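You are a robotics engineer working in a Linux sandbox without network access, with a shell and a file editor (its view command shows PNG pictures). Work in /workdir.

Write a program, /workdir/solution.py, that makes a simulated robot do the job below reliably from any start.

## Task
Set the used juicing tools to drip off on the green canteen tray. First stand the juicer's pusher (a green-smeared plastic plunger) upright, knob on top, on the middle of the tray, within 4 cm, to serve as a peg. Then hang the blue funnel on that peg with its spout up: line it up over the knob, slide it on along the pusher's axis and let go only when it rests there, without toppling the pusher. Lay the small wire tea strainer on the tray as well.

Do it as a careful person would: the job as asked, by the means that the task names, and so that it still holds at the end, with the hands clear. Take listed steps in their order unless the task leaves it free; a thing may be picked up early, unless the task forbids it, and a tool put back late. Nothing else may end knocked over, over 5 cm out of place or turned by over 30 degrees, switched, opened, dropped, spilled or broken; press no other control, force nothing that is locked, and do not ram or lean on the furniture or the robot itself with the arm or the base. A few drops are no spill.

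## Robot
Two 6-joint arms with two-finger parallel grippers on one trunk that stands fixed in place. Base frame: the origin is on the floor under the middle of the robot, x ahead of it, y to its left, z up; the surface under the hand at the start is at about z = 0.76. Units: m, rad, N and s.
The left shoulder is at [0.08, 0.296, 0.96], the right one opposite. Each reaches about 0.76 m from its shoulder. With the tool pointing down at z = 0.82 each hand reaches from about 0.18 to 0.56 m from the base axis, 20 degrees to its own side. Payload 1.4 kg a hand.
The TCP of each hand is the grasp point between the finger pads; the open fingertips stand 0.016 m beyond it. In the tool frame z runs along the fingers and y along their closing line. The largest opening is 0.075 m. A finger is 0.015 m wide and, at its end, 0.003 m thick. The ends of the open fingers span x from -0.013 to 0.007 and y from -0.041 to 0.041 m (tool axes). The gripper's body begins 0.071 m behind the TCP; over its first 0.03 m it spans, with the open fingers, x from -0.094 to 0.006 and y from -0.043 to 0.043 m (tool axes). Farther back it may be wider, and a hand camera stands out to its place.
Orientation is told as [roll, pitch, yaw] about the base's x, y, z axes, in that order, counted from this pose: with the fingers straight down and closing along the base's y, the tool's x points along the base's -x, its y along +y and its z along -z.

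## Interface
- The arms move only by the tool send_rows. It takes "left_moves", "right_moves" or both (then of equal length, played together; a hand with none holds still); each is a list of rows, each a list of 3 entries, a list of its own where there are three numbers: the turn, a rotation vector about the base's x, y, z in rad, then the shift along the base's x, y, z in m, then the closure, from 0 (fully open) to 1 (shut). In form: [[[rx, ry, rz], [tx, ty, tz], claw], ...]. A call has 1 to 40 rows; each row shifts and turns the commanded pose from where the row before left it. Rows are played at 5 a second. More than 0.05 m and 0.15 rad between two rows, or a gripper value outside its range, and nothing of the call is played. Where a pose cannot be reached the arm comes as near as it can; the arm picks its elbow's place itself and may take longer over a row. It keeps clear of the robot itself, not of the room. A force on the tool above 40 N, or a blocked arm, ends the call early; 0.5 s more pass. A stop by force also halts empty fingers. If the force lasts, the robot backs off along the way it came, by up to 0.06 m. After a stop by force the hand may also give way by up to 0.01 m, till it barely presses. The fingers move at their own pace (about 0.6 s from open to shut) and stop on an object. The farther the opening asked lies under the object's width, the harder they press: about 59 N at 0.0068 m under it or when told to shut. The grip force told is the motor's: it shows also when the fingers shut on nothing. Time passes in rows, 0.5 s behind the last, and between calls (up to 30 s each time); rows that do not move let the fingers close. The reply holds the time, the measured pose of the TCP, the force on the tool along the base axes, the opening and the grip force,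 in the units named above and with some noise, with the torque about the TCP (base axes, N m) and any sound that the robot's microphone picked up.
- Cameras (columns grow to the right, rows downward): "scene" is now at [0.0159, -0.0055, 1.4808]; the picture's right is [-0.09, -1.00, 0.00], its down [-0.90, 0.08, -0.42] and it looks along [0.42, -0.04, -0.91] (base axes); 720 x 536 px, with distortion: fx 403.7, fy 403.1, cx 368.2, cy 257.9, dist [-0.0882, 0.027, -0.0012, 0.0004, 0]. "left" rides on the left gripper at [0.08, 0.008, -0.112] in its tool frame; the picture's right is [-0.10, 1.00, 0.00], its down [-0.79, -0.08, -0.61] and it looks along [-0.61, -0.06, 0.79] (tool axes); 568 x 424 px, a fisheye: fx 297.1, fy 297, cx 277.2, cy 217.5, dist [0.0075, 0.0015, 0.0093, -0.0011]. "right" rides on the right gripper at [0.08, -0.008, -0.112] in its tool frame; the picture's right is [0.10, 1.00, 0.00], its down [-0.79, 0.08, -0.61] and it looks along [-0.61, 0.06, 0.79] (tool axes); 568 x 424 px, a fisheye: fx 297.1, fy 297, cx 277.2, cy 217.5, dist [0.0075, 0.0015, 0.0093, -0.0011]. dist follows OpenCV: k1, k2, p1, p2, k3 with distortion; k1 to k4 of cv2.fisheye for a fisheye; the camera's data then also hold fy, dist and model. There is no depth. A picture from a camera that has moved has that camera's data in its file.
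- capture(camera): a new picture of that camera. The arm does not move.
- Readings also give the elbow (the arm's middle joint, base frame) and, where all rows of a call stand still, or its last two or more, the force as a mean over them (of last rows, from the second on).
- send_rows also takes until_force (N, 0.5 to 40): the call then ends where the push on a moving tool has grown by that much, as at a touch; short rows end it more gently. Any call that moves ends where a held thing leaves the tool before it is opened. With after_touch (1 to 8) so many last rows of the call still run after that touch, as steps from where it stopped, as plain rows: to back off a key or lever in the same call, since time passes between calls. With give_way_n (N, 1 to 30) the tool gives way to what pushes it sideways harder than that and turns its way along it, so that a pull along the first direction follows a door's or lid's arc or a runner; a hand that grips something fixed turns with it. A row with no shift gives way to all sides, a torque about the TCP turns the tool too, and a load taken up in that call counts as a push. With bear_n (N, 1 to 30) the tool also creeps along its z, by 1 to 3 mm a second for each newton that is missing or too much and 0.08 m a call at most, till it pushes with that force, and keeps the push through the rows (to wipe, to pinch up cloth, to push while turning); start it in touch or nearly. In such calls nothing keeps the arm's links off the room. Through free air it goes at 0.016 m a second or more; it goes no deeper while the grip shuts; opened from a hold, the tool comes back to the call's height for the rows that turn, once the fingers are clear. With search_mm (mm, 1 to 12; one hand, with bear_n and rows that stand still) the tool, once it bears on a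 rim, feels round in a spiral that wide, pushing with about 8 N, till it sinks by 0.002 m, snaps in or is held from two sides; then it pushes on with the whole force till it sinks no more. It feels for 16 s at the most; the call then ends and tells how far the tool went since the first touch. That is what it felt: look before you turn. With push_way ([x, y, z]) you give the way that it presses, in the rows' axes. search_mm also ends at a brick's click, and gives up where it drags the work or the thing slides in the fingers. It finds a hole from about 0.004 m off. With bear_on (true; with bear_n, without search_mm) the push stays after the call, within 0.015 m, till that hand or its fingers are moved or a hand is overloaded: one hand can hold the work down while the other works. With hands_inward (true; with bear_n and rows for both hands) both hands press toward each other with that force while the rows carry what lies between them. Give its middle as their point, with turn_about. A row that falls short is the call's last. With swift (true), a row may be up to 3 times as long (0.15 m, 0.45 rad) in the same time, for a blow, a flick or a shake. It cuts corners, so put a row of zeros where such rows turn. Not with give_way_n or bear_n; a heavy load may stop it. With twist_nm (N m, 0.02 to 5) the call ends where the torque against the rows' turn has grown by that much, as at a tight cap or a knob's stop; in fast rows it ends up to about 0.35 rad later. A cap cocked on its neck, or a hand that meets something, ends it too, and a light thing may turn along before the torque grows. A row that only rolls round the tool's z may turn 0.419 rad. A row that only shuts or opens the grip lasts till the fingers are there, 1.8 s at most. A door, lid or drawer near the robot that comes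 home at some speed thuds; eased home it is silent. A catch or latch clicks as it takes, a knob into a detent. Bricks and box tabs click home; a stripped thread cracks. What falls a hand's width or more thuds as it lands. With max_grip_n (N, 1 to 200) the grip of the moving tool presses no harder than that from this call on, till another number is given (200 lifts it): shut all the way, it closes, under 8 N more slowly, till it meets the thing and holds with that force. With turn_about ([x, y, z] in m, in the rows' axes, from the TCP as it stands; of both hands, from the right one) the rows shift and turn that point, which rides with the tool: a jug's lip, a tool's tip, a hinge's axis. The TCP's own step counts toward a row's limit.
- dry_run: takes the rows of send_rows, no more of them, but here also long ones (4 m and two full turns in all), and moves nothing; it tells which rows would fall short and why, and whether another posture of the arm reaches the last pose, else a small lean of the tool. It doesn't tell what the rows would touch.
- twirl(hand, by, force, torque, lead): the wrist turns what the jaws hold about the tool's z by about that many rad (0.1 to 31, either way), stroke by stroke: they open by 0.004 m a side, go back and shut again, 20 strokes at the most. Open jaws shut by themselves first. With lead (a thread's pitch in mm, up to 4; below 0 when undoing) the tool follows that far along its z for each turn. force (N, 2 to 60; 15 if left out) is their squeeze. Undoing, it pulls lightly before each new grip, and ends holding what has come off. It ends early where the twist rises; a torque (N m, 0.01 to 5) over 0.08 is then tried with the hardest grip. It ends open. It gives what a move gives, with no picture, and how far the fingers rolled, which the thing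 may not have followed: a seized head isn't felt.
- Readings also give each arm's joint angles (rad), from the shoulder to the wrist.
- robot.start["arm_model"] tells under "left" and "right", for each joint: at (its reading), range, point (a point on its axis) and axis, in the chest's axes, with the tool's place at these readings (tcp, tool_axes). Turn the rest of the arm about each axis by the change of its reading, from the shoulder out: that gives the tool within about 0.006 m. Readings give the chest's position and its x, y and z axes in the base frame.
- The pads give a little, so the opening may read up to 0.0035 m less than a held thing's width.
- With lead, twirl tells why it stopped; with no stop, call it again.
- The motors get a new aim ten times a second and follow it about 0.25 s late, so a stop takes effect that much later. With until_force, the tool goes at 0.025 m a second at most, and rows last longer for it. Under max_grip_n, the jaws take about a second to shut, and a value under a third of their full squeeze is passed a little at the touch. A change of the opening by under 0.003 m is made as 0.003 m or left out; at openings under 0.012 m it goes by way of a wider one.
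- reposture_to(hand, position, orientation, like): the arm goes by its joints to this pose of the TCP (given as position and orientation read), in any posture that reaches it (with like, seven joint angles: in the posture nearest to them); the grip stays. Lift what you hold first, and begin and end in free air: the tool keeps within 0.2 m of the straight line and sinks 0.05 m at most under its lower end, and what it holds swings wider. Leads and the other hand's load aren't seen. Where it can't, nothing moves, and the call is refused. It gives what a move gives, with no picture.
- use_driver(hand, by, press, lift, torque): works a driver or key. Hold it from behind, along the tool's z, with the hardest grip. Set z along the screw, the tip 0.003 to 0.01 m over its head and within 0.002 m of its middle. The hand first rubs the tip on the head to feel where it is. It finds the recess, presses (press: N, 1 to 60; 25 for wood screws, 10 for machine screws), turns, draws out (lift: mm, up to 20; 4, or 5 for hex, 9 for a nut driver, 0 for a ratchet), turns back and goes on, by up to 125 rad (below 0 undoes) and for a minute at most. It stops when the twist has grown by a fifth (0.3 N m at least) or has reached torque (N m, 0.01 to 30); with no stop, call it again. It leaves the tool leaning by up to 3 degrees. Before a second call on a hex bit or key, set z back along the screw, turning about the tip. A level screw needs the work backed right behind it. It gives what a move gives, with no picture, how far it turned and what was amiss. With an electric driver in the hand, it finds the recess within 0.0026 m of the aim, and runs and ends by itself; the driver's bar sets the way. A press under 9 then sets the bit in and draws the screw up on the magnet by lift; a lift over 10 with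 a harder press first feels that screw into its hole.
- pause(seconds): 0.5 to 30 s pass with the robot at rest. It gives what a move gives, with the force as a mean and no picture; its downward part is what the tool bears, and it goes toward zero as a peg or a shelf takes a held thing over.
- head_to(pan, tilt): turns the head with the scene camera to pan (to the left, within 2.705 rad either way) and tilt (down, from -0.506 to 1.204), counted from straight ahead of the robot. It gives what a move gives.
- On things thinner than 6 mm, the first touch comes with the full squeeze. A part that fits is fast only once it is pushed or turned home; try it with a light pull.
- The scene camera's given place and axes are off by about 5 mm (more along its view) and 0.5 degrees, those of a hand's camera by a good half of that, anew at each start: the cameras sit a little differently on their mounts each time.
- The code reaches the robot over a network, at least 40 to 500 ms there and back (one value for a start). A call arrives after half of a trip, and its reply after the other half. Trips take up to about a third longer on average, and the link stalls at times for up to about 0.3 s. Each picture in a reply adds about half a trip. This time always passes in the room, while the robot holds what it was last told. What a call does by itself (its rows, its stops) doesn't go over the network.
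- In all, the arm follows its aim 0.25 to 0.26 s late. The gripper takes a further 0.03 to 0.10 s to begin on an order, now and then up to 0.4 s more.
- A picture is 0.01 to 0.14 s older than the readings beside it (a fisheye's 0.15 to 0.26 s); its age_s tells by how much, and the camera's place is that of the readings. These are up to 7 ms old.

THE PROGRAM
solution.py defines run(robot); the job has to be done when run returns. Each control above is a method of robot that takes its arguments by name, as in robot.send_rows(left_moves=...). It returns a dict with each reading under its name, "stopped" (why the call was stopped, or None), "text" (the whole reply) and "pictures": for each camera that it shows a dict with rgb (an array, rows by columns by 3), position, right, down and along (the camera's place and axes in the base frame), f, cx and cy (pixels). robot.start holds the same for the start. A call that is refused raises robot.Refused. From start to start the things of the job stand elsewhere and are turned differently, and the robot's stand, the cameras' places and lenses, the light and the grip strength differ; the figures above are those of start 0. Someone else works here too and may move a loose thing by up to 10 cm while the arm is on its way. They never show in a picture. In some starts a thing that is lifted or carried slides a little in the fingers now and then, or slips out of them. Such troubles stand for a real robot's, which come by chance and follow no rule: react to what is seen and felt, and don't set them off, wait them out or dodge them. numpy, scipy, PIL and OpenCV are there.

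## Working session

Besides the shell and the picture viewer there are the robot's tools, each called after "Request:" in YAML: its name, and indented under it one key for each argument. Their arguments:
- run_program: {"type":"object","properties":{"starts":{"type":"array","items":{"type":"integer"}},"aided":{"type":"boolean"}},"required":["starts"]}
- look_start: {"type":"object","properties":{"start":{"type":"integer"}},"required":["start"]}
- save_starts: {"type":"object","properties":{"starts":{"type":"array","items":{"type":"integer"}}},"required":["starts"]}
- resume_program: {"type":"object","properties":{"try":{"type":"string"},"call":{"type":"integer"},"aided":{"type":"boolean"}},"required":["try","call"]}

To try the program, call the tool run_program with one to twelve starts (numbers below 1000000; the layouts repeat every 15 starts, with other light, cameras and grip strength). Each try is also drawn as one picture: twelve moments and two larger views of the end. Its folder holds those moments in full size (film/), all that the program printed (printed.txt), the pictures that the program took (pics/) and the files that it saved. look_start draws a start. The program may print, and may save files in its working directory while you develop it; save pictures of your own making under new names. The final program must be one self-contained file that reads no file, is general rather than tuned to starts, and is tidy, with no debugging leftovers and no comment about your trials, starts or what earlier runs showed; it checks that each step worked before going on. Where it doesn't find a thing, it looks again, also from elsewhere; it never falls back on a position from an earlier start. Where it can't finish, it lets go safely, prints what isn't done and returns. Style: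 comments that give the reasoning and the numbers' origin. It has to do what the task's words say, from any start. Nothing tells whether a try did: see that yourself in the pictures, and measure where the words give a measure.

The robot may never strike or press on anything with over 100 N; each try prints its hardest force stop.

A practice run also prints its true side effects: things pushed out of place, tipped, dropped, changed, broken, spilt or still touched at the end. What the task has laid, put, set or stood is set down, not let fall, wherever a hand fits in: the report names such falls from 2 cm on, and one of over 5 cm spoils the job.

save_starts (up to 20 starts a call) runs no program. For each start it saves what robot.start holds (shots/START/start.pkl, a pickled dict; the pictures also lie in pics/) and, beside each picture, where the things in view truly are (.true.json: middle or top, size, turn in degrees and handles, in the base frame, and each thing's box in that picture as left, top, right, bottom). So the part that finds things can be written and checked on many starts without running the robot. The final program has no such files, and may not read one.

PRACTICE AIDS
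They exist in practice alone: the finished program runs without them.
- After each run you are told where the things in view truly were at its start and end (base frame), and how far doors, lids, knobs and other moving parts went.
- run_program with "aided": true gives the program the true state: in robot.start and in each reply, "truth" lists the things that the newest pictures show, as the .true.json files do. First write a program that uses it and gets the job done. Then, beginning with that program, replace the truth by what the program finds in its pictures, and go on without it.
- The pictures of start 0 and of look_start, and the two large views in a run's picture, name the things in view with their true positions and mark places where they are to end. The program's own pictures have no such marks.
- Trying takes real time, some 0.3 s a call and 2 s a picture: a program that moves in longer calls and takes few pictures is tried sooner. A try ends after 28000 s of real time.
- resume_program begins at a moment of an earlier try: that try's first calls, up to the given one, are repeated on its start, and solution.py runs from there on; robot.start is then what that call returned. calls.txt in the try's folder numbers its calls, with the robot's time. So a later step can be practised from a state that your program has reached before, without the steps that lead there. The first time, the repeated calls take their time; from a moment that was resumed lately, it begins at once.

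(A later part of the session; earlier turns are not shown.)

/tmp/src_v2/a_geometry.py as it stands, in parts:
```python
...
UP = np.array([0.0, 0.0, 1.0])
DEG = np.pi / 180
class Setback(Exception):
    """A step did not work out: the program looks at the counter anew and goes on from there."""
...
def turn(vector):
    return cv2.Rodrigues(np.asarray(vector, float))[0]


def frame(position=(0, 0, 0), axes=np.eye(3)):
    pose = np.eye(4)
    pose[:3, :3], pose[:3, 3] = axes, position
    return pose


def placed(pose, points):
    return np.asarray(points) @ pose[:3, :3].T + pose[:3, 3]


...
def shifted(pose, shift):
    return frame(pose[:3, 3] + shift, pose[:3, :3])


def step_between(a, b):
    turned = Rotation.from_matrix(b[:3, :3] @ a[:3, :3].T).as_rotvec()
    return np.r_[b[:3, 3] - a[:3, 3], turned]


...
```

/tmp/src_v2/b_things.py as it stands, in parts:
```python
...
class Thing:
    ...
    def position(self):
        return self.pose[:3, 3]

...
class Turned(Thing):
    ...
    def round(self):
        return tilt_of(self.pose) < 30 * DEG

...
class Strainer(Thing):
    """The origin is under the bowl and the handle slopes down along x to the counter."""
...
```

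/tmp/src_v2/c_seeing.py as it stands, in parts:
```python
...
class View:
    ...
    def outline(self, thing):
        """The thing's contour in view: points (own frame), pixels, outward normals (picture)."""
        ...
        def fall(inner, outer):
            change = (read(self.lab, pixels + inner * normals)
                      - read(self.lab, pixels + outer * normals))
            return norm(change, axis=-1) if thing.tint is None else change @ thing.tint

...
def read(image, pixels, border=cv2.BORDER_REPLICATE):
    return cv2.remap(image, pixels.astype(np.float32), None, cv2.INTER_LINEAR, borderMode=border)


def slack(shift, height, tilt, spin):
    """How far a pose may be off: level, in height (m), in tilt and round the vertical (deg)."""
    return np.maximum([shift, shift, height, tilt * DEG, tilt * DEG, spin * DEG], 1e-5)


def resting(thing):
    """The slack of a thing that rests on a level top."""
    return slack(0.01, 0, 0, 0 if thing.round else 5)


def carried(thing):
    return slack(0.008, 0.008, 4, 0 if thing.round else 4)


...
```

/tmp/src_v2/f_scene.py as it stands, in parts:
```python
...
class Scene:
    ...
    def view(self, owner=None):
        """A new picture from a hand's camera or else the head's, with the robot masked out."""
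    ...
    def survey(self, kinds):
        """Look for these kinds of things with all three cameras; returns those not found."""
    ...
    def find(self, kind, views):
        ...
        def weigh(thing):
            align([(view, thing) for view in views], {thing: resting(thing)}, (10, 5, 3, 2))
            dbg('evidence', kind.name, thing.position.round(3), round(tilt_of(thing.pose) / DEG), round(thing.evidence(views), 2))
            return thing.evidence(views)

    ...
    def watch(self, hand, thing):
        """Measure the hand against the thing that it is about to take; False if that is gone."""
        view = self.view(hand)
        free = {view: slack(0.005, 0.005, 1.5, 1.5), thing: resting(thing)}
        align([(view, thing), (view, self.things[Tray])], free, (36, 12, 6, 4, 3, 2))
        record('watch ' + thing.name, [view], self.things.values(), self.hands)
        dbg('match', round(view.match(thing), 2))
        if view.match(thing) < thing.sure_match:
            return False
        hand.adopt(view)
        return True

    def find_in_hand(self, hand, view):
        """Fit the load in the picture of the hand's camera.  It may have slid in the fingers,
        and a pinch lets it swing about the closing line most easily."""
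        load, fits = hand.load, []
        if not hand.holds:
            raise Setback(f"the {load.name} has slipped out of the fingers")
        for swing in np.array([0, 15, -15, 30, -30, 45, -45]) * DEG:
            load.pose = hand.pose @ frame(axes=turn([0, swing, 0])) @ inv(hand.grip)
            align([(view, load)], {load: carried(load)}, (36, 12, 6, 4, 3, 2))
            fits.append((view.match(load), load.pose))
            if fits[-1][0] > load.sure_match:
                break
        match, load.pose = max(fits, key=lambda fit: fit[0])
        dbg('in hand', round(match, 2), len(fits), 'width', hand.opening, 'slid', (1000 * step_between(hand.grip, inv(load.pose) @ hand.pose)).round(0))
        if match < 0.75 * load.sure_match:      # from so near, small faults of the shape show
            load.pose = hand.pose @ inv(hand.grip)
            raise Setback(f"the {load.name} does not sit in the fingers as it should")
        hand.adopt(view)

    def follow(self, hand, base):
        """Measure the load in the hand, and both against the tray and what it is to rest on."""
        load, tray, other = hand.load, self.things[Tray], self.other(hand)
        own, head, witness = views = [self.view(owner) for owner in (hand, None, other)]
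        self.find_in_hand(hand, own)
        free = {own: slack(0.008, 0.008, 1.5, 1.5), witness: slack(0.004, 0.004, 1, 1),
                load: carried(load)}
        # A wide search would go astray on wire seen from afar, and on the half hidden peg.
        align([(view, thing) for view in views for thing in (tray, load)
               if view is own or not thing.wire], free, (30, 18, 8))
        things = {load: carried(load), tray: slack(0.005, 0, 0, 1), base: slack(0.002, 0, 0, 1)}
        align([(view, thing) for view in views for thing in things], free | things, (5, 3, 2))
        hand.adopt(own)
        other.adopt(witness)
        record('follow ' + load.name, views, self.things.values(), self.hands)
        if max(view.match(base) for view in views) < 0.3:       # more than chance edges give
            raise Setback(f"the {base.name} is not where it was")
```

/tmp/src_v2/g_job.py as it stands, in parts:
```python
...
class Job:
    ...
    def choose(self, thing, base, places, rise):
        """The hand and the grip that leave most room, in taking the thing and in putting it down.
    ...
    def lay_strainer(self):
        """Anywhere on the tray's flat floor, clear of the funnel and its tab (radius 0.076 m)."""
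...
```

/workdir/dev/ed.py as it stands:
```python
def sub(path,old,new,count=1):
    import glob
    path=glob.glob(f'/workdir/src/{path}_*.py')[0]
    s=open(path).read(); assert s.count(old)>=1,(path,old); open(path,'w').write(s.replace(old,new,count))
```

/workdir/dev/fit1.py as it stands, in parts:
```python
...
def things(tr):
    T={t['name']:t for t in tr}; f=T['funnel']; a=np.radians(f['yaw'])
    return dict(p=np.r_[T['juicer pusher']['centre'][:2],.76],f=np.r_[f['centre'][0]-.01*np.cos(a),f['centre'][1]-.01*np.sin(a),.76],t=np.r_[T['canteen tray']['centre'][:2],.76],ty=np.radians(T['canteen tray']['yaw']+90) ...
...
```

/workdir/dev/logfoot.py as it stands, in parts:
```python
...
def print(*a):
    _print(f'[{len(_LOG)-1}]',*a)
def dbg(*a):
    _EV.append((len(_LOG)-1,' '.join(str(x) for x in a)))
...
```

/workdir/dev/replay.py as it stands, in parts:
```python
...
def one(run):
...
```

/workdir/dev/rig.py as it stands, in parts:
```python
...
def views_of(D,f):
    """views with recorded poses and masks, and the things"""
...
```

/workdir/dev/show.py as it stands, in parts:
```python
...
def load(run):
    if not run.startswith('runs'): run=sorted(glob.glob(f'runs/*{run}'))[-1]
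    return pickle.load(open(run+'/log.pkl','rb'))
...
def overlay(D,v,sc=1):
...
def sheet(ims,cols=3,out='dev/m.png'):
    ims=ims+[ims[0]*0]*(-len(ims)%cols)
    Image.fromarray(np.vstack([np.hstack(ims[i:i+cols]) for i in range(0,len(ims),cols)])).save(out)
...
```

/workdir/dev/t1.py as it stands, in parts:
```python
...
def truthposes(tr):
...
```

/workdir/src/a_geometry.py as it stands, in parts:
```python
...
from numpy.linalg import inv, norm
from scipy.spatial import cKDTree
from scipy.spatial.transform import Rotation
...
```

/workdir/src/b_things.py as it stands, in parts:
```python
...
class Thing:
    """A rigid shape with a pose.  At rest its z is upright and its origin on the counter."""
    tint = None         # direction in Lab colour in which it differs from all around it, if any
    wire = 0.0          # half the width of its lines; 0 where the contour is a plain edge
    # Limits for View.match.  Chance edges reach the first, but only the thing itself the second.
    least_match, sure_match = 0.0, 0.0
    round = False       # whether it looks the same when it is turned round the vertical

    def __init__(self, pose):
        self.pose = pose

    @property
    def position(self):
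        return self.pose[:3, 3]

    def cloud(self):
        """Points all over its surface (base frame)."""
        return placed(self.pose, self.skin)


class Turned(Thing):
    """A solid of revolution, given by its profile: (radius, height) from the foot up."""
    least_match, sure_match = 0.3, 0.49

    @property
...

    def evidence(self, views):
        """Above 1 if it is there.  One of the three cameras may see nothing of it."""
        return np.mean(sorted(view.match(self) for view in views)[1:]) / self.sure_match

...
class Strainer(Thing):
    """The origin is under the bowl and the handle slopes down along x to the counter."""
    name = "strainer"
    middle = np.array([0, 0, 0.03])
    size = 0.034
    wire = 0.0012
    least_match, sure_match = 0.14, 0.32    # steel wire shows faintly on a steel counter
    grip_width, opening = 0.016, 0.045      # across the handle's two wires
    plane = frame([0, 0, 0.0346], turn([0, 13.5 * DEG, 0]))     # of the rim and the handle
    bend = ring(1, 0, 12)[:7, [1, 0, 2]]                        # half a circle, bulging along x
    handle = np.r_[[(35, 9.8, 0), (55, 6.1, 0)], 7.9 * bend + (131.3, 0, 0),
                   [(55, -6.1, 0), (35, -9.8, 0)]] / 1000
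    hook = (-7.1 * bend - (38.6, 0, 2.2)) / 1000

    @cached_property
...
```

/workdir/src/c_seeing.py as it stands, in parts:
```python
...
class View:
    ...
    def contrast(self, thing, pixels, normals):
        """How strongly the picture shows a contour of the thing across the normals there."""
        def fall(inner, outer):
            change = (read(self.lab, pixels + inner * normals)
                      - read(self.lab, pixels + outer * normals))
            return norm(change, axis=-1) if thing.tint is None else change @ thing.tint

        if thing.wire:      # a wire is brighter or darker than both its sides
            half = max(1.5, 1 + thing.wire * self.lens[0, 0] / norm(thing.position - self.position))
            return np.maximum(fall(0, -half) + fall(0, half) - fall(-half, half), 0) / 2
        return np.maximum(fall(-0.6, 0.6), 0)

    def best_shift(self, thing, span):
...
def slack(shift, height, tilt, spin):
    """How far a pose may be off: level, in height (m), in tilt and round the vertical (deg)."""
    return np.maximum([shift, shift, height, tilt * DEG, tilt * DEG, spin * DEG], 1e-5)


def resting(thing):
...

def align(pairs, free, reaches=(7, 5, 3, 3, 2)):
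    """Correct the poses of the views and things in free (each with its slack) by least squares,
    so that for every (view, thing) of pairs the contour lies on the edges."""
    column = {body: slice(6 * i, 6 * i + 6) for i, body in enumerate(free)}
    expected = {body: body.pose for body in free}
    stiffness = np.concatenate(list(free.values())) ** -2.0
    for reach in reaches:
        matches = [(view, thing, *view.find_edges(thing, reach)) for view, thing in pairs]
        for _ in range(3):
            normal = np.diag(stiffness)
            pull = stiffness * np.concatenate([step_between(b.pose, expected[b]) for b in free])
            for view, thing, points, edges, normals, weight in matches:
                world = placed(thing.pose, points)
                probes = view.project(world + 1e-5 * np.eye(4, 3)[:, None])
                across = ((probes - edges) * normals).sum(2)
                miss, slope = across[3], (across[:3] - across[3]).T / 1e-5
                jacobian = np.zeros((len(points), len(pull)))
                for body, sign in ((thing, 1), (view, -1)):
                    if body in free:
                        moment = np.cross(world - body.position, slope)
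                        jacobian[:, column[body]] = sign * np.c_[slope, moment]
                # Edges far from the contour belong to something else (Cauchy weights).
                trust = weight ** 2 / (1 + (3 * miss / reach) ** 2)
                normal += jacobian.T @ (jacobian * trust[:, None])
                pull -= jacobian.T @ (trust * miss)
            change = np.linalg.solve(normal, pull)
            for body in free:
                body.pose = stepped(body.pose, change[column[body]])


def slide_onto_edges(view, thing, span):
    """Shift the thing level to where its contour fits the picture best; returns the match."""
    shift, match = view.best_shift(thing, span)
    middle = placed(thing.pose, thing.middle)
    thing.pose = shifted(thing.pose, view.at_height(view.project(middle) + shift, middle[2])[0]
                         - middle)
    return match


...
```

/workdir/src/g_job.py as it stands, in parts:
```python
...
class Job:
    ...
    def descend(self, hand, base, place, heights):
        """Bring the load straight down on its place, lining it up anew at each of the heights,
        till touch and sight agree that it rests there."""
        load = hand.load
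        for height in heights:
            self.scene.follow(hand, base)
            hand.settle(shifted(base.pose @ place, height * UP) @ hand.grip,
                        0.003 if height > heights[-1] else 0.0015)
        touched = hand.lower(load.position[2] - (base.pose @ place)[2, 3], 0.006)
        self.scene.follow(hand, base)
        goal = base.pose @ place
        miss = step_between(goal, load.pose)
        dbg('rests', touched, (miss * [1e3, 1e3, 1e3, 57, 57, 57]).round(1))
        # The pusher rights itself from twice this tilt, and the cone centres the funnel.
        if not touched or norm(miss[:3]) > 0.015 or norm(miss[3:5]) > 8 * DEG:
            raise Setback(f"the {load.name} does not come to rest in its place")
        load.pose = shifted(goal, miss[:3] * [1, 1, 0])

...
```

View /workdir/dev/m.png

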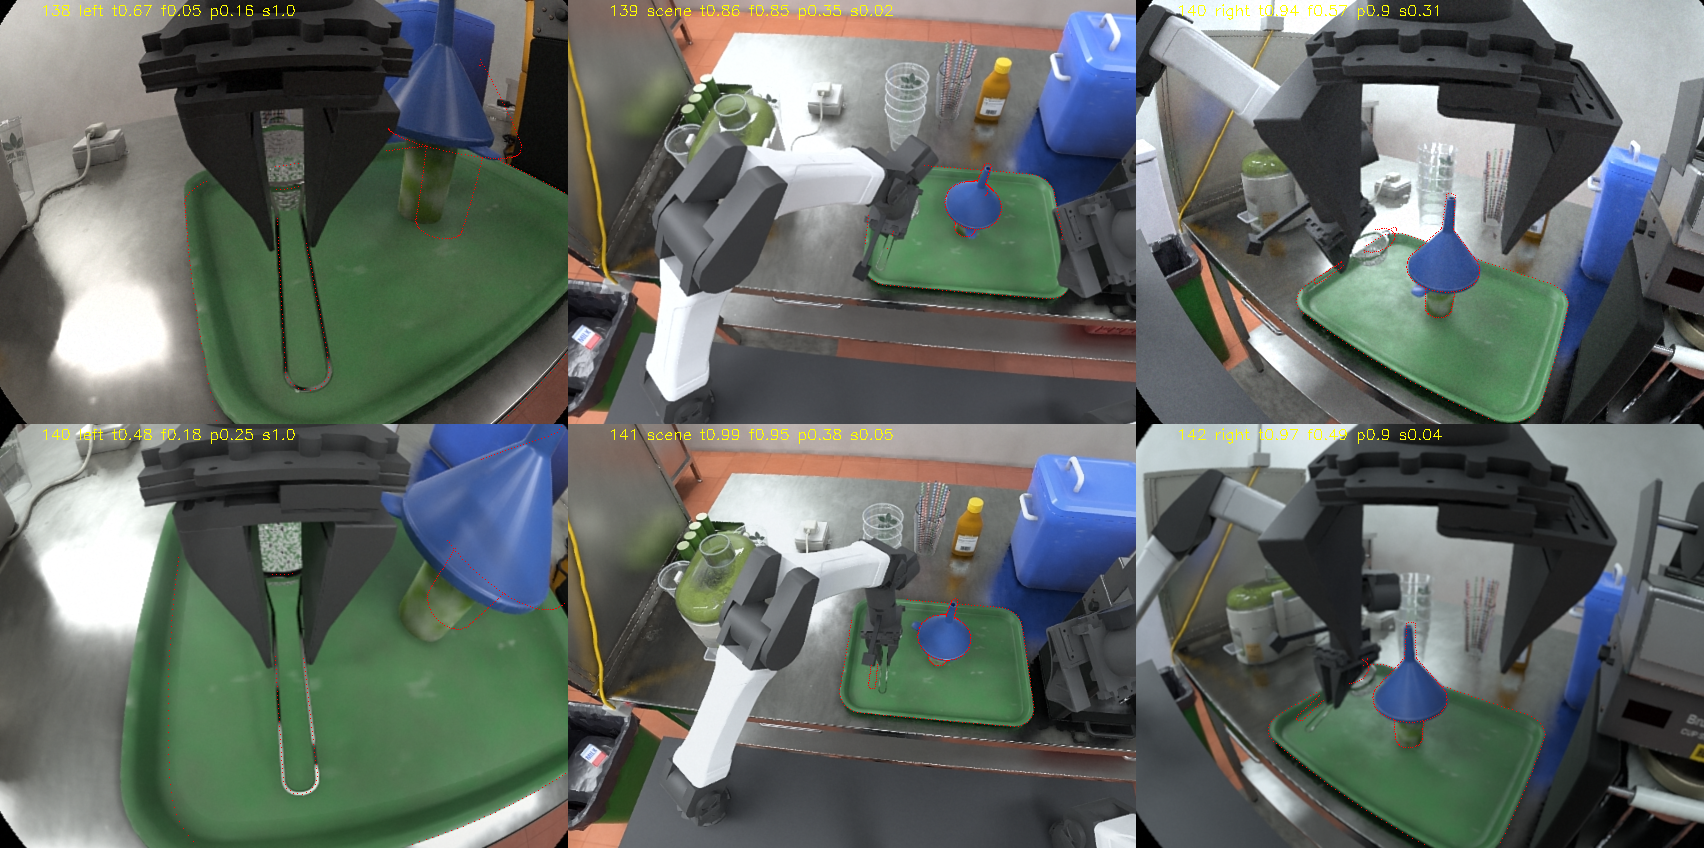

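```bash
cd /workdir; python3 - <<'E'
exec(open('/workdir/dev/ed.py').read())
sub('a','from scipy.spatial import cKDTree','from scipy.linalg import block_diag\nfrom scipy.spatial import cKDTree')
sub('b','''    wire = 0.0          # half the width of its lines; 0 where the contour is a plain edge''','''    wires = ()          # half the widths of its wires; none where the contour is a plain edge''')
sub('b','''    wire = 0.0012
''','''    wires = (0.0012, 0.0022)                # handle and rim
''')
sub('b','''        return placed(self.pose, self.skin)

''','''        return placed(self.pose, self.skin)

    def lookalikes(self):
        """Its pose, and those that a fit might take for it."""
        return [self.pose]

''')
sub('b','''    def evidence(self, views):
        """Above 1 if it is there.  From afar''','''    def lookalikes(self):
        """Turned by 8 degrees, one wire of the handle lies where the other did."""
        return [self.pose @ frame(axes=turn(angle * DEG * UP)) for angle in (0, 8, -8)]

    def evidence(self, views):
        """Above 1 if it is there.  From afar''')
sub('c','''        if thing.wire:      # a wire is brighter or darker than both its sides
            half = max(1.5, 1 + thing.wire * self.lens[0, 0] / norm(thing.position - self.position))
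            return np.maximum(fall(0, -half) + fall(0, half) - fall(-half, half), 0) / 2
        return np.maximum(fall(-0.6, 0.6), 0)
''','''        if thing.wires:     # a wire is brighter or darker than both its sides
            scale = self.lens[0, 0] / norm(thing.position - self.position)
            return np.max([fall(0, -half) + fall(0, half) - fall(-half, half)
                           for half in 1 + scale * np.array(thing.wires)], axis=0) / 2
        return np.maximum(fall(-0.6, 0.6), 0)
''')
sub('c','''    """How far a pose may be off: level, in height (m), in tilt and round the vertical (deg)."""
    return np.maximum([shift, shift, height, tilt * DEG, tilt * DEG, spin * DEG], 1e-5)
''','''    """How far a pose may be off: level, in height (m), in tilt and round the vertical (deg).
    It is kept as the stiffness of a spring that holds the pose."""
    return np.diag(np.maximum([shift, shift, height, *np.array([tilt, tilt, spin]) * DEG], 1e-5) ** -2)
''')
sub('c','''def align(pairs''','''def pinched(thing, tool):
    """The slack of a thing between the pads, which can slide and swing only along them."""
    axes = tool[:3, :3].T
    lever = np.cross(np.eye(3), thing.position - tool[:3, 3])
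    at_tool = np.block([[axes, axes @ lever], [0 * axes, axes]])
    return at_tool.T @ np.diag([0.004, 0.001, 0.004, 2 * DEG, 6 * DEG, 2 * DEG]) ** 0 @ at_tool


def align(pairs''')
sub('c','''np.diag([0.004, 0.001, 0.004, 2 * DEG, 6 * DEG, 2 * DEG]) ** 0 @ at_tool''','''np.diag(np.r_[0.004, 0.001, 0.004, 2 * DEG, 6 * DEG, 2 * DEG] ** -2) @ at_tool''')
sub('c','''    stiffness = np.concatenate(list(free.values())) ** -2.0
''','''    stiffness = block_diag(*free.values())
''')
sub('c','''            normal = np.diag(stiffness)
            pull = stiffness * np''','''            normal = stiffness.copy()
            pull = stiffness @ np''')
sub('c','''def slide_onto_edges''','''def align_best(body, starts, pairs, free, reaches):
    """Align from each of these poses of one body, and keep the outcome that matches best."""
    before, outcomes = {each: each.pose for each in free}, []
    for start in starts:
        for each, pose in (before | {body: start}).items():
            each.pose = pose
        align(pairs, free, reaches)
        outcomes.append((sum(view.match(thing) for view, thing in pairs),
                         {each: each.pose for each in free}))
    for each, pose in max(outcomes, key=lambda outcome: outcome[0])[1].items():
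        each.pose = pose


def slide_onto_edges''')
sub('f','''            align([(view, thing) for view in views], {thing: resting(thing)}, (10, 5, 3, 2))
''','''            align_best(thing, thing.lookalikes(), [(view, thing) for view in views],
                       {thing: resting(thing)}, (10, 5, 3, 2))
''')
sub('f','''        align([(view, thing), (view, self.things[Tray])], free, (36, 12, 6, 4, 3, 2))
''','''        align_best(thing, thing.lookalikes(), [(view, thing), (view, self.things[Tray])], free,
                   (36, 12, 6, 4, 3, 2))
''')
s=open('src/f_scene.py').read()
a=s.index('        load, fits = hand.load, []'); b=s.index('        if match < 0.75')
s=s[:a]+'''        load = hand.load
        if not hand.holds:
            raise Setback(f"the {load.name} has slipped out of the fingers")
        starts = [hand.pose @ frame(axes=turn([0, swing * DEG, 0])) @ inv(hand.grip)
                  for swing in range(-48, 49, 8)]
        align_best(load, starts, [(view, load)], {load: pinched(load, hand.pose)},
                   (24, 12, 6, 4, 3, 2))
        match = view.match(load)
        dbg('in hand', round(match, 2), 'width', hand.opening, 'slid', (step_between(inv(hand.grip), inv(hand.pose) @ load.pose)[3:] / DEG).round(0), (1000 * (placed(inv(hand.pose) @ load.pose, hand.grip[:3, 3]))).round(0))
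'''+s[b:]
s=s.replace('''        free = {own: slack(0.008, 0.008, 1.5, 1.5), witness''','''        # Since the last look the arm's error may have changed by 0.025 m: much, from so near.
        marks = [thing for thing in self.things.values() if thing is tray or thing is not load and isinstance(thing, Funnel)]
        starts = [shifted(own.pose, shift) for shift in 0.015 * np.r_[np.eye(4, 3), -np.eye(3)]]
        align_best(own, starts, [(own, mark) for mark in marks], {own: slack(0.01, 0.01, 1.5, 1.5)}, (45, 30, 18, 8, 4))
        load.pose = own.pose @ inv(hand.mount) @ inv(hand.grip)
        free = {own: slack(0.008, 0.008, 1.5, 1.5), witness''')
s=s.replace('not thing.wire]','not thing.wires]')
open('src/f_scene.py','w').write(s)
E
sed -n '/def find_in_hand/,$p' src/f_scene.py; time python3 dev/replay.py '008*,006_start1' | tail -50
```

```text
    def find_in_hand(self, hand, view):
        """Fit the load in the picture of the hand's camera.  It may have slid in the fingers,
        and a pinch lets it swing about the closing line most easily."""
        load = hand.load
        if not hand.holds:
            raise Setback(f"the {load.name} has slipped out of the fingers")
        starts = [hand.pose @ frame(axes=turn([0, swing * DEG, 0])) @ inv(hand.grip)
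                  for swing in range(-48, 49, 8)]
        align_best(load, starts, [(view, load)], {load: pinched(load, hand.pose)},
                   (24, 12, 6, 4, 3, 2))
        match = view.match(load)
        dbg('in hand', round(match, 2), 'width', hand.opening, 'slid', (step_between(inv(hand.grip), inv(hand.pose) @ load.pose)[3:] / DEG).round(0), (1000 * (placed(inv(hand.pose) @ load.pose, hand.grip[:3, 3]))).round(0))
        if match < 0.75 * load.sure_match:      # from so near, small faults of the shape show
            load.pose = hand.pose @ inv(hand.grip)
            raise Setback(f"the {load.name} does not sit in the fingers as it should")
        hand.adopt(view)

    def follow(self, hand, base):
        """Measure the load in the hand, and both against the tray and what it is to rest on."""
        load, tray, other = hand.load, self.things[Tray], self.other(hand)
        own, head, witness = views = [self.view(owner) for owner in (hand, None, other)]
        self.find_in_hand(hand, own)
        # Since the last look the arm's error may have changed by 0.025 m: much, from so near.
        marks = [thing for thing in self.things.values() if thing is tray or thing is not load and isinstance(thing, Funnel)]
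        starts = [shifted(own.pose, shift) for shift in 0.015 * np.r_[np.eye(4, 3), -np.eye(3)]]
        align_best(own, starts, [(own, mark) for mark in marks], {own: slack(0.01, 0.01, 1.5, 1.5)}, (45, 30, 18, 8, 4))
        load.pose = own.pose @ inv(hand.mount) @ inv(hand.grip)
        free = {own: slack(0.008, 0.008, 1.5, 1.5), witness: slack(0.004, 0.004, 1, 1),
                load: carried(load)}
        # A wide search would go astray on wire seen from afar, and on the half hidden peg.
        align([(view, thing) for view in views for thing in (tray, load)
               if view is own or not thing.wires], free, (30, 18, 8))
        things = {load: carried(load), tray: slack(0.005, 0, 0, 1), base: slack(0.002, 0, 0, 1)}
        align([(view, thing) for view in views for thing in things], free | things, (5, 3, 2))
        hand.adopt(own)
        other.adopt(witness)
        record('follow ' + load.name, views, self.things.values(), self.hands)
        if max(view.match(base) for view in views) < 0.3:       # more than chance edges give
            raise Setback(f"the {base.name} is not where it was")


pusher 38 mean [ 2.2 -0.5 -1.4] sd [2.  1.3 1.4] xy pct [2.3 5.3 7.2]
funnel 51 mean [ 2.7 -0.3 -0.3] sd [4.5 1.6 4.4] xy pct [ 2.4  5.1 31.5]
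strainer 44 mean [-1.6  0.1  7.4] sd [5.4 3.  7.3] xy pct [ 3.2 11.  24.9]
006_start1 135 strainer [13.  5. 22.] base [0. 0. 0.] 0.75 
008_start27 50 pusher [ 6. -3. -2.] base [0. 0. 0.] 0.763 
008_start27 135 strainer [0. 1. 8.] base [0. 0. 0.] 0.805 
008_start28 178 strainer [-11.   9.  17.] base [0. 0. 0.] 0.749 
008_start28 183 strainer [-11.   3.  21.] base [0. 0. 0.] 0.749 
008_start28 200 strainer [-10.  -2.   9.] base [0. 0. 0.] 0.757 
008_start28 237 strainer [-3. -0.  9.] base [0. 0. 0.] 0.755 
008_start29 200 strainer [ 1. -3.  7.] base [0. 0. 0.] 0.762 
008_start31 133 strainer [ 2. -4.  7.] base [0. 0. 0.] 0.789 
008_start31 146 strainer [ 3. -4.  8.] base [0. 0. 0.] 0.759 
008_start33 81 funnel [ 31.  -5. -28.] base [ 0. -0. -0.] 0.944 
008_start34 154 strainer [-0.  3. 10.] base [0. 0. 0.] 0.794 
008_start35 142 strainer [-3. -2. 19.] base [0. 0. 0.] 0.794 
008_start35 147 strainer [-4. -2. 22.] base [0. 0. 0.] 0.785 
008_start35 163 strainer [-2. -2. 24.] base [0. 0. 0.] 0.758 
008_start36 146 strainer [ 1. -4.  7.] base [0. 0. 0.] 0.795 
008_start37 162 strainer [-24.   8.  26.] base [0. 0. 0.] 0.745 
008_start37 168 strainer [-11.   0.  12.] base [0. 0. 0.] 0.762 
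008_start37 185 strainer [-4. -3. 16.] base [0. 0. 0.] 0.759 
008_start38 142 strainer [-0.  3.  8.] base [0. 0. 0.] 0.779 
real	2m19.309s
user	4m21.917s
sys	0m2.818s
```

```bash
cd /workdir; cat > dev/rp1.py <<'E'
"""rp1.py RUN:CALL ...: overlays after the replayed fit at that call"""
exec(open('dev/replay.py').read().split("if __name__=='__main__':\n    with")[0])
IMS=[]
def record(tag,views,things,hands=()):
    if CUR[1].calls and max(CUR[1].calls.values())==CUR[2]:
        for v,c in zip(views,[v['call'] for f in CUR[0]['fits'] if f['call']==CUR[2] for v in f['views']]):
            IMS.append(overlay(CUR[0],dict(call=c,out={t.name:v.outline(t)[1] for t in things},sup={t.name:round(float(v.match(t)),2) for t in things})))
        raise KeyboardInterrupt
def dbg(*a): print(max(CUR[1].calls.values()),*a)
_F=Fake
for a in sys.argv[1:]:
    run,c=a.split(':'); CUR=[None,None,int(c)]
    class Fake(_F):
        def __init__(s,D): _F.__init__(s,D); CUR[:2]=D,s
    try: one('runs/'+run)
    except KeyboardInterrupt: pass
sheet(IMS)
E
python3 dev/rp1.py 008_start33:81 008_start35:147 008_start37:162 | grep -v match
```

```text
27 in hand 0.77 width 0.0307 slid [-0.  1.  0.] [-0. -0.  1.]
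33 in hand 0.79 width 0.0307 slid [0. 1. 0.] [-0. -0.  1.]
51 in hand 0.77 width 0.0307 slid [ 0.  1. -0.] [-0.  0.  0.]
81 in hand 0.71 width 0.0165 slid [ 0. -1.  0.] [-0.  0. -1.]
33 in hand 0.79 width 0.0306 slid [ 0. -0. -0.] [ 1.  0. -2.]
37 in hand 0.8 width 0.0306 slid [-0. -0. -0.] [-0.  0. -0.]
51 in hand 0.77 width 0.0306 slid [-0. -0. -0.] [ 0.  0. -0.]
80 in hand 0.52 width 0.0163 slid [ 0.  2. -0.] [-1. -0.  1.]
85 in hand 0.52 width 0.0163 slid [-0.  3.  0.] [-3. -0.  5.]
90 in hand 0.54 width 0.0163 slid [-0.  0.  0.] [-0. -0.  1.]
105 in hand 0.53 width 0.0163 slid [-0.  3.  0.] [-2. -0.  4.]
142 in hand 0.91 width 0.017 slid [-1. -5. -0.] [ 4.  2. -2.]
147 in hand 0.89 width 0.017 slid [ 1. -9. -0.] [ 5.  0. -3.]
28 in hand 0.81 width 0.0308 slid [-0. -0.  0.] [-0. -0. -0.]
37 in hand 0.79 width 0.0307 slid [-0. -0. -0.] [ 0. -0. -1.]
52 in hand 0.78 width 0.0307 slid [ 0. -0. -0.] [ 0.  0. -1.]
86 in hand 0.7 width 0.0164 slid [-0.  0. -0.] [ 1.  0. -1.]
90 in hand 0.68 width 0.0164 slid [-0.  1.  0.] [-1.  0.  1.]
94 in hand 0.71 width 0.0164 slid [ 0.  1. -0.] [-1.  0.  1.]
107 in hand 0.77 width 0.0164 slid [ 0. -0. -0.] [ 0.  0. -0.]
162 in hand 0.83 width 0.0167 slid [ 1. 32. -0.] [2. 1. 7.]
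```

View /workdir/dev/m.png

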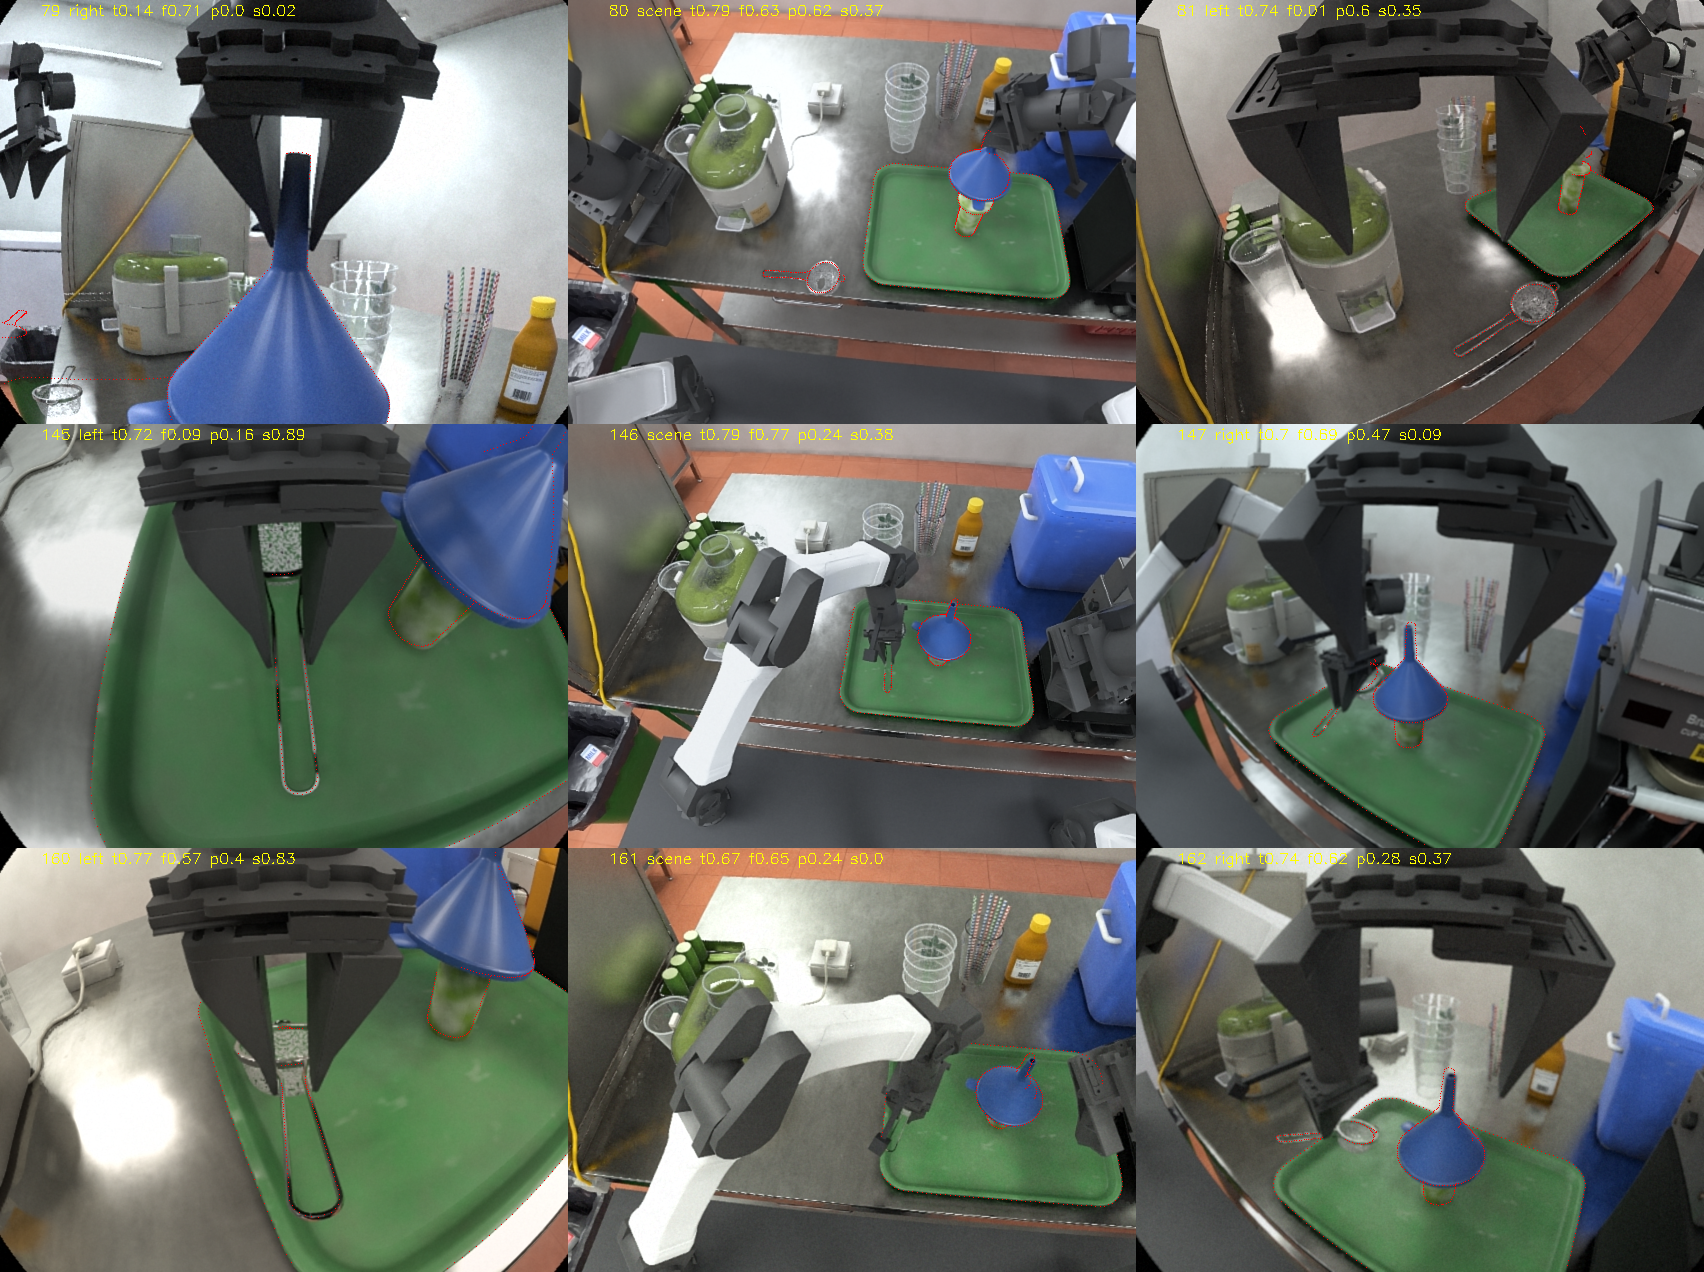

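```bash
cd /workdir; python3 - <<'E'
exec(open('/workdir/dev/ed.py').read())
sub('c','''    """Align from each of these poses of one body, and keep the outcome that matches best."""''','''    """Align from each of these poses of one body, and keep the outcome that matches best.
    The first is the expected one, which wins unless another is clearly better."""''')
sub('c','''        outcomes.append((sum(view.match(thing) for view, thing in pairs),''','''        outcomes.append((sum(view.match(thing) for view, thing in pairs) - 0.06 * bool(outcomes),''')
sub('c','np.r_[0.004, 0.001, 0.004, 2 * DEG, 6 * DEG, 2 * DEG]','np.r_[0.003, 0.001, 0.003, 2 * DEG, 4 * DEG, 2 * DEG]')
sub('f','for swing in range(-48, 49, 8)]','for swing in sorted(range(-48, 49, 8), key=abs)]')
s=open('src/f_scene.py').read()
a=s.index('        # Since the last look the arm'); b=s.index('        things = {load: carried')
s=s[:a]+'''        free = {own: slack(0.008, 0.008, 1.5, 1.5), witness: slack(0.004, 0.004, 1, 1)}
        if load.wires:
            # Wire is too faint from afar, so the hand's camera has to find its own place.  The
            # arm's error may have changed by 0.025 m on the way, which is much from so near.
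            marks = [(own, self.things[kind]) for kind in (Tray, Funnel) if kind in self.things]
            starts = [shifted(own.pose, 0.015 * way) for way in [0, *np.eye(3), *-np.eye(3)]]
            align_best(own, starts, [*marks, (witness, tray)], free, (45, 30, 18, 8, 4))
            load.pose = own.pose @ inv(hand.mount) @ inv(hand.grip)
        else:   # the base joins in later: a wide search would go astray on the half hidden peg
            align([(view, thing) for view in views for thing in (tray, load)],
                  free | {load: carried(load)}, (30, 18, 8))
'''+s[b:]
open('src/f_scene.py','w').write(s)
E
time python3 dev/replay.py '008*,007*,006*' | tail -50; cat dev/t7.py
```

```text
006_start12 140 strainer [-2.  2. 14.] base [0. 0. 0.] 0.799 
006_start13 27 pusher [-11.  -8.  10.] base [0. 0. 0.] 0.799 
006_start13 33 pusher [-12. -11.   9.] base [0. 0. 0.] 0.796 
006_start13 134 strainer [-13.   8.   1.] base [0. 0. 0.] 0.793 
006_start13 139 strainer [-1.  3.  8.] base [0. 0. 0.] 0.785 
006_start8 143 strainer [-20.  16. -13.] base [0. 0. 0.] 0.805 
006_start8 150 strainer [ 0.  3. 11.] base [0. 0. 0.] 0.79 
007_start19 65 pusher [ 6. -3. -2.] base [0. 0. 0.] 0.763 
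007_start21 153 strainer [-3. -5.  9.] base [0. 0. 0.] 0.8 
007_start21 158 strainer [-4. -6. 13.] base [0. 0. 0.] 0.783 
007_start21 171 strainer [-6. -0. 14.] base [0. 0. 0.] 0.758 
007_start21 176 strainer [-3. -6. 16.] base [0. 0. 0.] 0.792 
007_start21 183 strainer [-4. -6. 15.] base [0. 0. 0.] 0.786 
007_start21 196 strainer [-7.  7.  9.] base [0. 0. 0.] 0.758 
007_start21 201 strainer [-3. -6. 16.] base [0. 0. 0.] 0.792 
007_start21 207 strainer [-4. -5. 15.] base [0. 0. 0.] 0.781 
007_start21 220 strainer [-8.  7.  9.] base [0. 0. 0.] 0.758 
007_start24 32 pusher [-4. -7.  1.] base [0. 0. 0.] 0.801 
007_start24 221 strainer [-2.  1.  8.] base [0. 0. 0.] 0.8 
007_start24 239 strainer [-32.   9.  -4.] base [0. 0. 0.] 0.762 
007_start25 154 strainer [-1.  1.  9.] base [0. 0. 0.] 0.799 
007_start26 165 strainer [-1.  1. 14.] base [0. 0. 0.] 0.797 
007_start26 171 strainer [-3.  0. 20.] base [0. 0. 0.] 0.792 
007_start26 189 strainer [-3. -0. 21.] base [0. 0. 0.] 0.758 
007_start26 194 strainer [-3. -1. 13.] base [0. 0. 0.] 0.796 
007_start26 199 strainer [-4.  0. 14.] base [0. 0. 0.] 0.785 
007_start26 211 strainer [-4.  1. 13.] base [0. 0. 0.] 0.757 
007_start26 216 strainer [-3.  1. 12.] base [0. 0. 0.] 0.791 
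007_start26 221 strainer [-3.  0. 13.] base [0. 0. 0.] 0.784 
007_start26 241 strainer [-4.  0. 12.] base [0. 0. 0.] 0.757 
007_start26 307 strainer [-1. -0. 16.] base [0. 0. 0.] 0.797 
007_start26 312 strainer [-3. -2. 21.] base [0. 0. 0.] 0.788 
007_start26 323 strainer [-3. -3. 22.] base [0. 0. 0.] 0.757 
008_start27 50 pusher [ 7. -3. -2.] base [0. 0. 0.] 0.763 
008_start27 135 strainer [0. 2. 8.] base [0. 0. 0.] 0.805 
008_start28 178 strainer [-1.  3. 57.] base [0. 0. 0.] 0.749 
008_start28 183 strainer [-17.   6.  21.] base [0. 0. 0.] 0.749 
008_start28 200 strainer [-1. -2.  8.] base [0. 0. 0.] 0.757 
008_start28 209 strainer [-6. -4.  8.] base [0. 0. 0.] 0.798 
008_start28 237 strainer [-4.  0. 11.] base [0. 0. 0.] 0.755 
008_start29 200 strainer [ 1. -3.  7.] base [0. 0. 0.] 0.762 
008_start31 133 strainer [ 2. -4.  7.] base [0. 0. 0.] 0.789 
008_start31 146 strainer [ 3. -4.  8.] base [0. 0. 0.] 0.759 
008_start34 154 strainer [3. 0. 8.] base [0. 0. 0.] 0.794 
008_start35 142 strainer [-2. -1. 16.] base [0. 0. 0.] 0.794 
008_start35 147 strainer [-2.  0. 15.] base [0. 0. 0.] 0.785 
008_start35 163 strainer [-1.  1. 14.] base [0. 0. 0.] 0.758 
008_start36 146 strainer [ 1. -4.  7.] base [0. 0. 0.] 0.795 
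008_start37 162 strainer [-24.   8.  27.] base [0. 0. 0.] 0.745 
008_start37 168 strainer [-11.   0.  14.] base [0. 0. 0.] 0.762 
exec(open('dev/rig.py').read())
def dbg(*a):
    if '-v' in sys.argv or a[0]!='evidence': print('   ',*a)
Fake.Refused=Exception
for run in sorted(glob.glob('runs/'+sys.argv[1])):
    D=load(run); f=D['fits'][0]; job,V=views_of(D,f); job.things.clear()
    for h in job.hands: h.error=np.eye(4); h.calibrate()
    t0=time.time(); miss=job.scene.survey([Funnel,Pusher,Strainer]); T=truthposes(D['log'][f['call']][2]['truth'])
    print(run,miss,' '.join(f"{t.name[0]}{(1e3*(t.position-T[t.name][:3,3])).round(0)}" for t in job.things.values() if t.name in T),round(time.time()-t0,1))
    job.move=lambda thing,base,places,heights:job.choose(thing,base,places,heights[0])
    for s in(job.stand_pusher,job.hang_funnel,job.lay_strainer):
        t0=time.time()
        try: s(); print('      ',round(time.time()-t0,1),'s')
        except (KeyError,Setback) as e: print('   !!',repr(e))
        if s==job.stand_pusher: job.things[Pusher].pose=frame([*job.things[Tray].position[:2],.764])
        if s==job.hang_funnel: job.things[Funnel].pose=frame([*job.things[Tray].position[:2],.764+.0875])
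real	6m9.384s
user	11m18.022s
sys	0m5.822s
```

```bash
cd /workdir; cat > dev/t10.py <<'E'
"""strainer grips by heading and hand, per layout"""
exec(open('dev/rig.py').read())
from multiprocessing import Pool
cv2.setNumThreads(1); Fake.Refused=Exception
OUT=[]
def dbg(*a):
    if a[0]=='plan': OUT.append(' '.join(map(str,a[1:])))
G=Strainer.grips
def one(run):
    D=load(run); f=D['fits'][0]; job,V=views_of(D,f); job.things.clear()
    for h in job.hands: h.error=np.eye(4)
    job.scene.survey([Funnel,Pusher,Strainer]); T=truthposes(D['log'][f['call']][2]['truth'])
    job.things[Strainer]=Strainer(T['strainer'])
    job.things[Pusher].pose=frame([*job.things[Tray].position[:2],.764]); job.things[Funnel].pose=frame([*job.things[Tray].position[:2],.764+.0875])
    job.move=lambda thing,base,places,heights:job.choose(thing,base,places,heights[0])
    line=f"{run[5:]} {T['strainer'][:2,3].round(2)} {np.arctan2(*T['strainer'][1::-1,0])/DEG:.0f}"; H=job.hands[:]
    for k in (0,1):
        for h in H:
            Strainer.grips=lambda s:G(s)[k::2]; job.hands=[h]; OUT.clear()
            try: job.lay_strainer(); line+=f' | {k} '+OUT[0].split(' head')[0]
            except Setback: line+=f' | {k} {h.side} --'
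    return line
if __name__=='__main__':
    with Pool(2) as p: print('\n'.join(p.map(one,sorted(glob.glob('runs/007*'))+[f'runs/008_start{i}' for i in (27,28,29)])))
E
time python3 dev/t10.py; python3 - <<'E'
import pickle
s=pickle.load(open('/workdir/shots/0/start.pkl','rb')); print(s['arm_model']['left']['range'])
E
```

```text
007_start15 [0.24 0.25] -85 | 0 left 0.044 0.031 lean 10 | 0 right -- | 1 left 0.018 0.014 lean 10 | 1 right 0.038 0.031 lean 30
007_start16 [0.3  0.27] 96 | 0 left 0.027 0.028 lean 0 | 0 right -- | 1 left 0.023 0.023 lean 0 | 1 right --
007_start17 [0.33 0.23] -82 | 0 left 0.048 0.028 lean 30 | 0 right -- | 1 left 0.009 0.01 lean 0 | 1 right 0.018 0.031 lean 30
007_start18 [0.33 0.15] 86 | 0 left 0.012 0.026 lean 20 | 0 right 0.009 0.028 lean 30 | 1 left 0.032 0.031 lean 20 | 1 right --
007_start19 [0.27 0.35] -88 | 0 left 0.043 0.031 lean 10 | 0 right -- | 1 left 0.042 0.027 lean 10 | 1 right --
007_start20 [0.3  0.21] 90 | 0 left 0.031 0.031 lean 10 | 0 right -- | 1 left 0.042 0.03 lean 10 | 1 right --
007_start21 [0.33 0.32] 87 | 0 left 0.034 0.03 lean 20 | 0 right -- | 1 left 0.029 0.017 lean 0 | 1 right --
007_start22 [0.25 0.11] 90 | 0 left 0.021 0.012 lean 10 | 0 right 0.031 0.028 lean 30 | 1 left 0.035 0.027 lean 10 | 1 right --
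007_start23 [0.25 0.11] 90 | 0 left 0.014 0.012 lean 10 | 0 right 0.023 0.028 lean 30 | 1 left 0.027 0.027 lean 10 | 1 right --
007_start24 [0.26 0.21] -90 | 0 left 0.028 0.029 lean 10 | 0 right -- | 1 left 0.007 0.018 lean 0 | 1 right 0.032 0.031 lean 20
007_start25 [0.29 0.2 ] 89 | 0 left 0.031 0.031 lean 10 | 0 right -- | 1 left 0.044 0.03 lean 10 | 1 right --
007_start26 [0.3  0.16] 90 | 0 left 0.023 0.028 lean 10 | 0 right 0.013 0.028 lean 30 | 1 left 0.036 0.027 lean 10 | 1 right --
008_start27 [0.35 0.15] 93 | 0 left 0.011 0.005 lean 10 | 0 right 0.001 0.028 lean 30 | 1 left 0.006 0.031 lean 30 | 1 right --
008_start28 [0.3  0.16] 90 | 0 left 0.014 0.029 lean 10 | 0 right 0.001 0.028 lean 30 | 1 left 0.027 0.027 lean 10 | 1 right --
008_start29 [0.23 0.38] -87 | 0 left 0.028 0.031 lean 10 | 0 right -- | 1 left 0.027 0.026 lean 0 | 1 right --
[[-2.58309, 3.01942], [-1.53589, 2.05949], [0.0, 0.0], [0.03491, 3.05433], [-1.53589, 1.53589], [0.03491, 3.10669], [-2.05949, 2.05949]]
real	1m26.461s
user	2m40.661s
sys	0m1.872s
```

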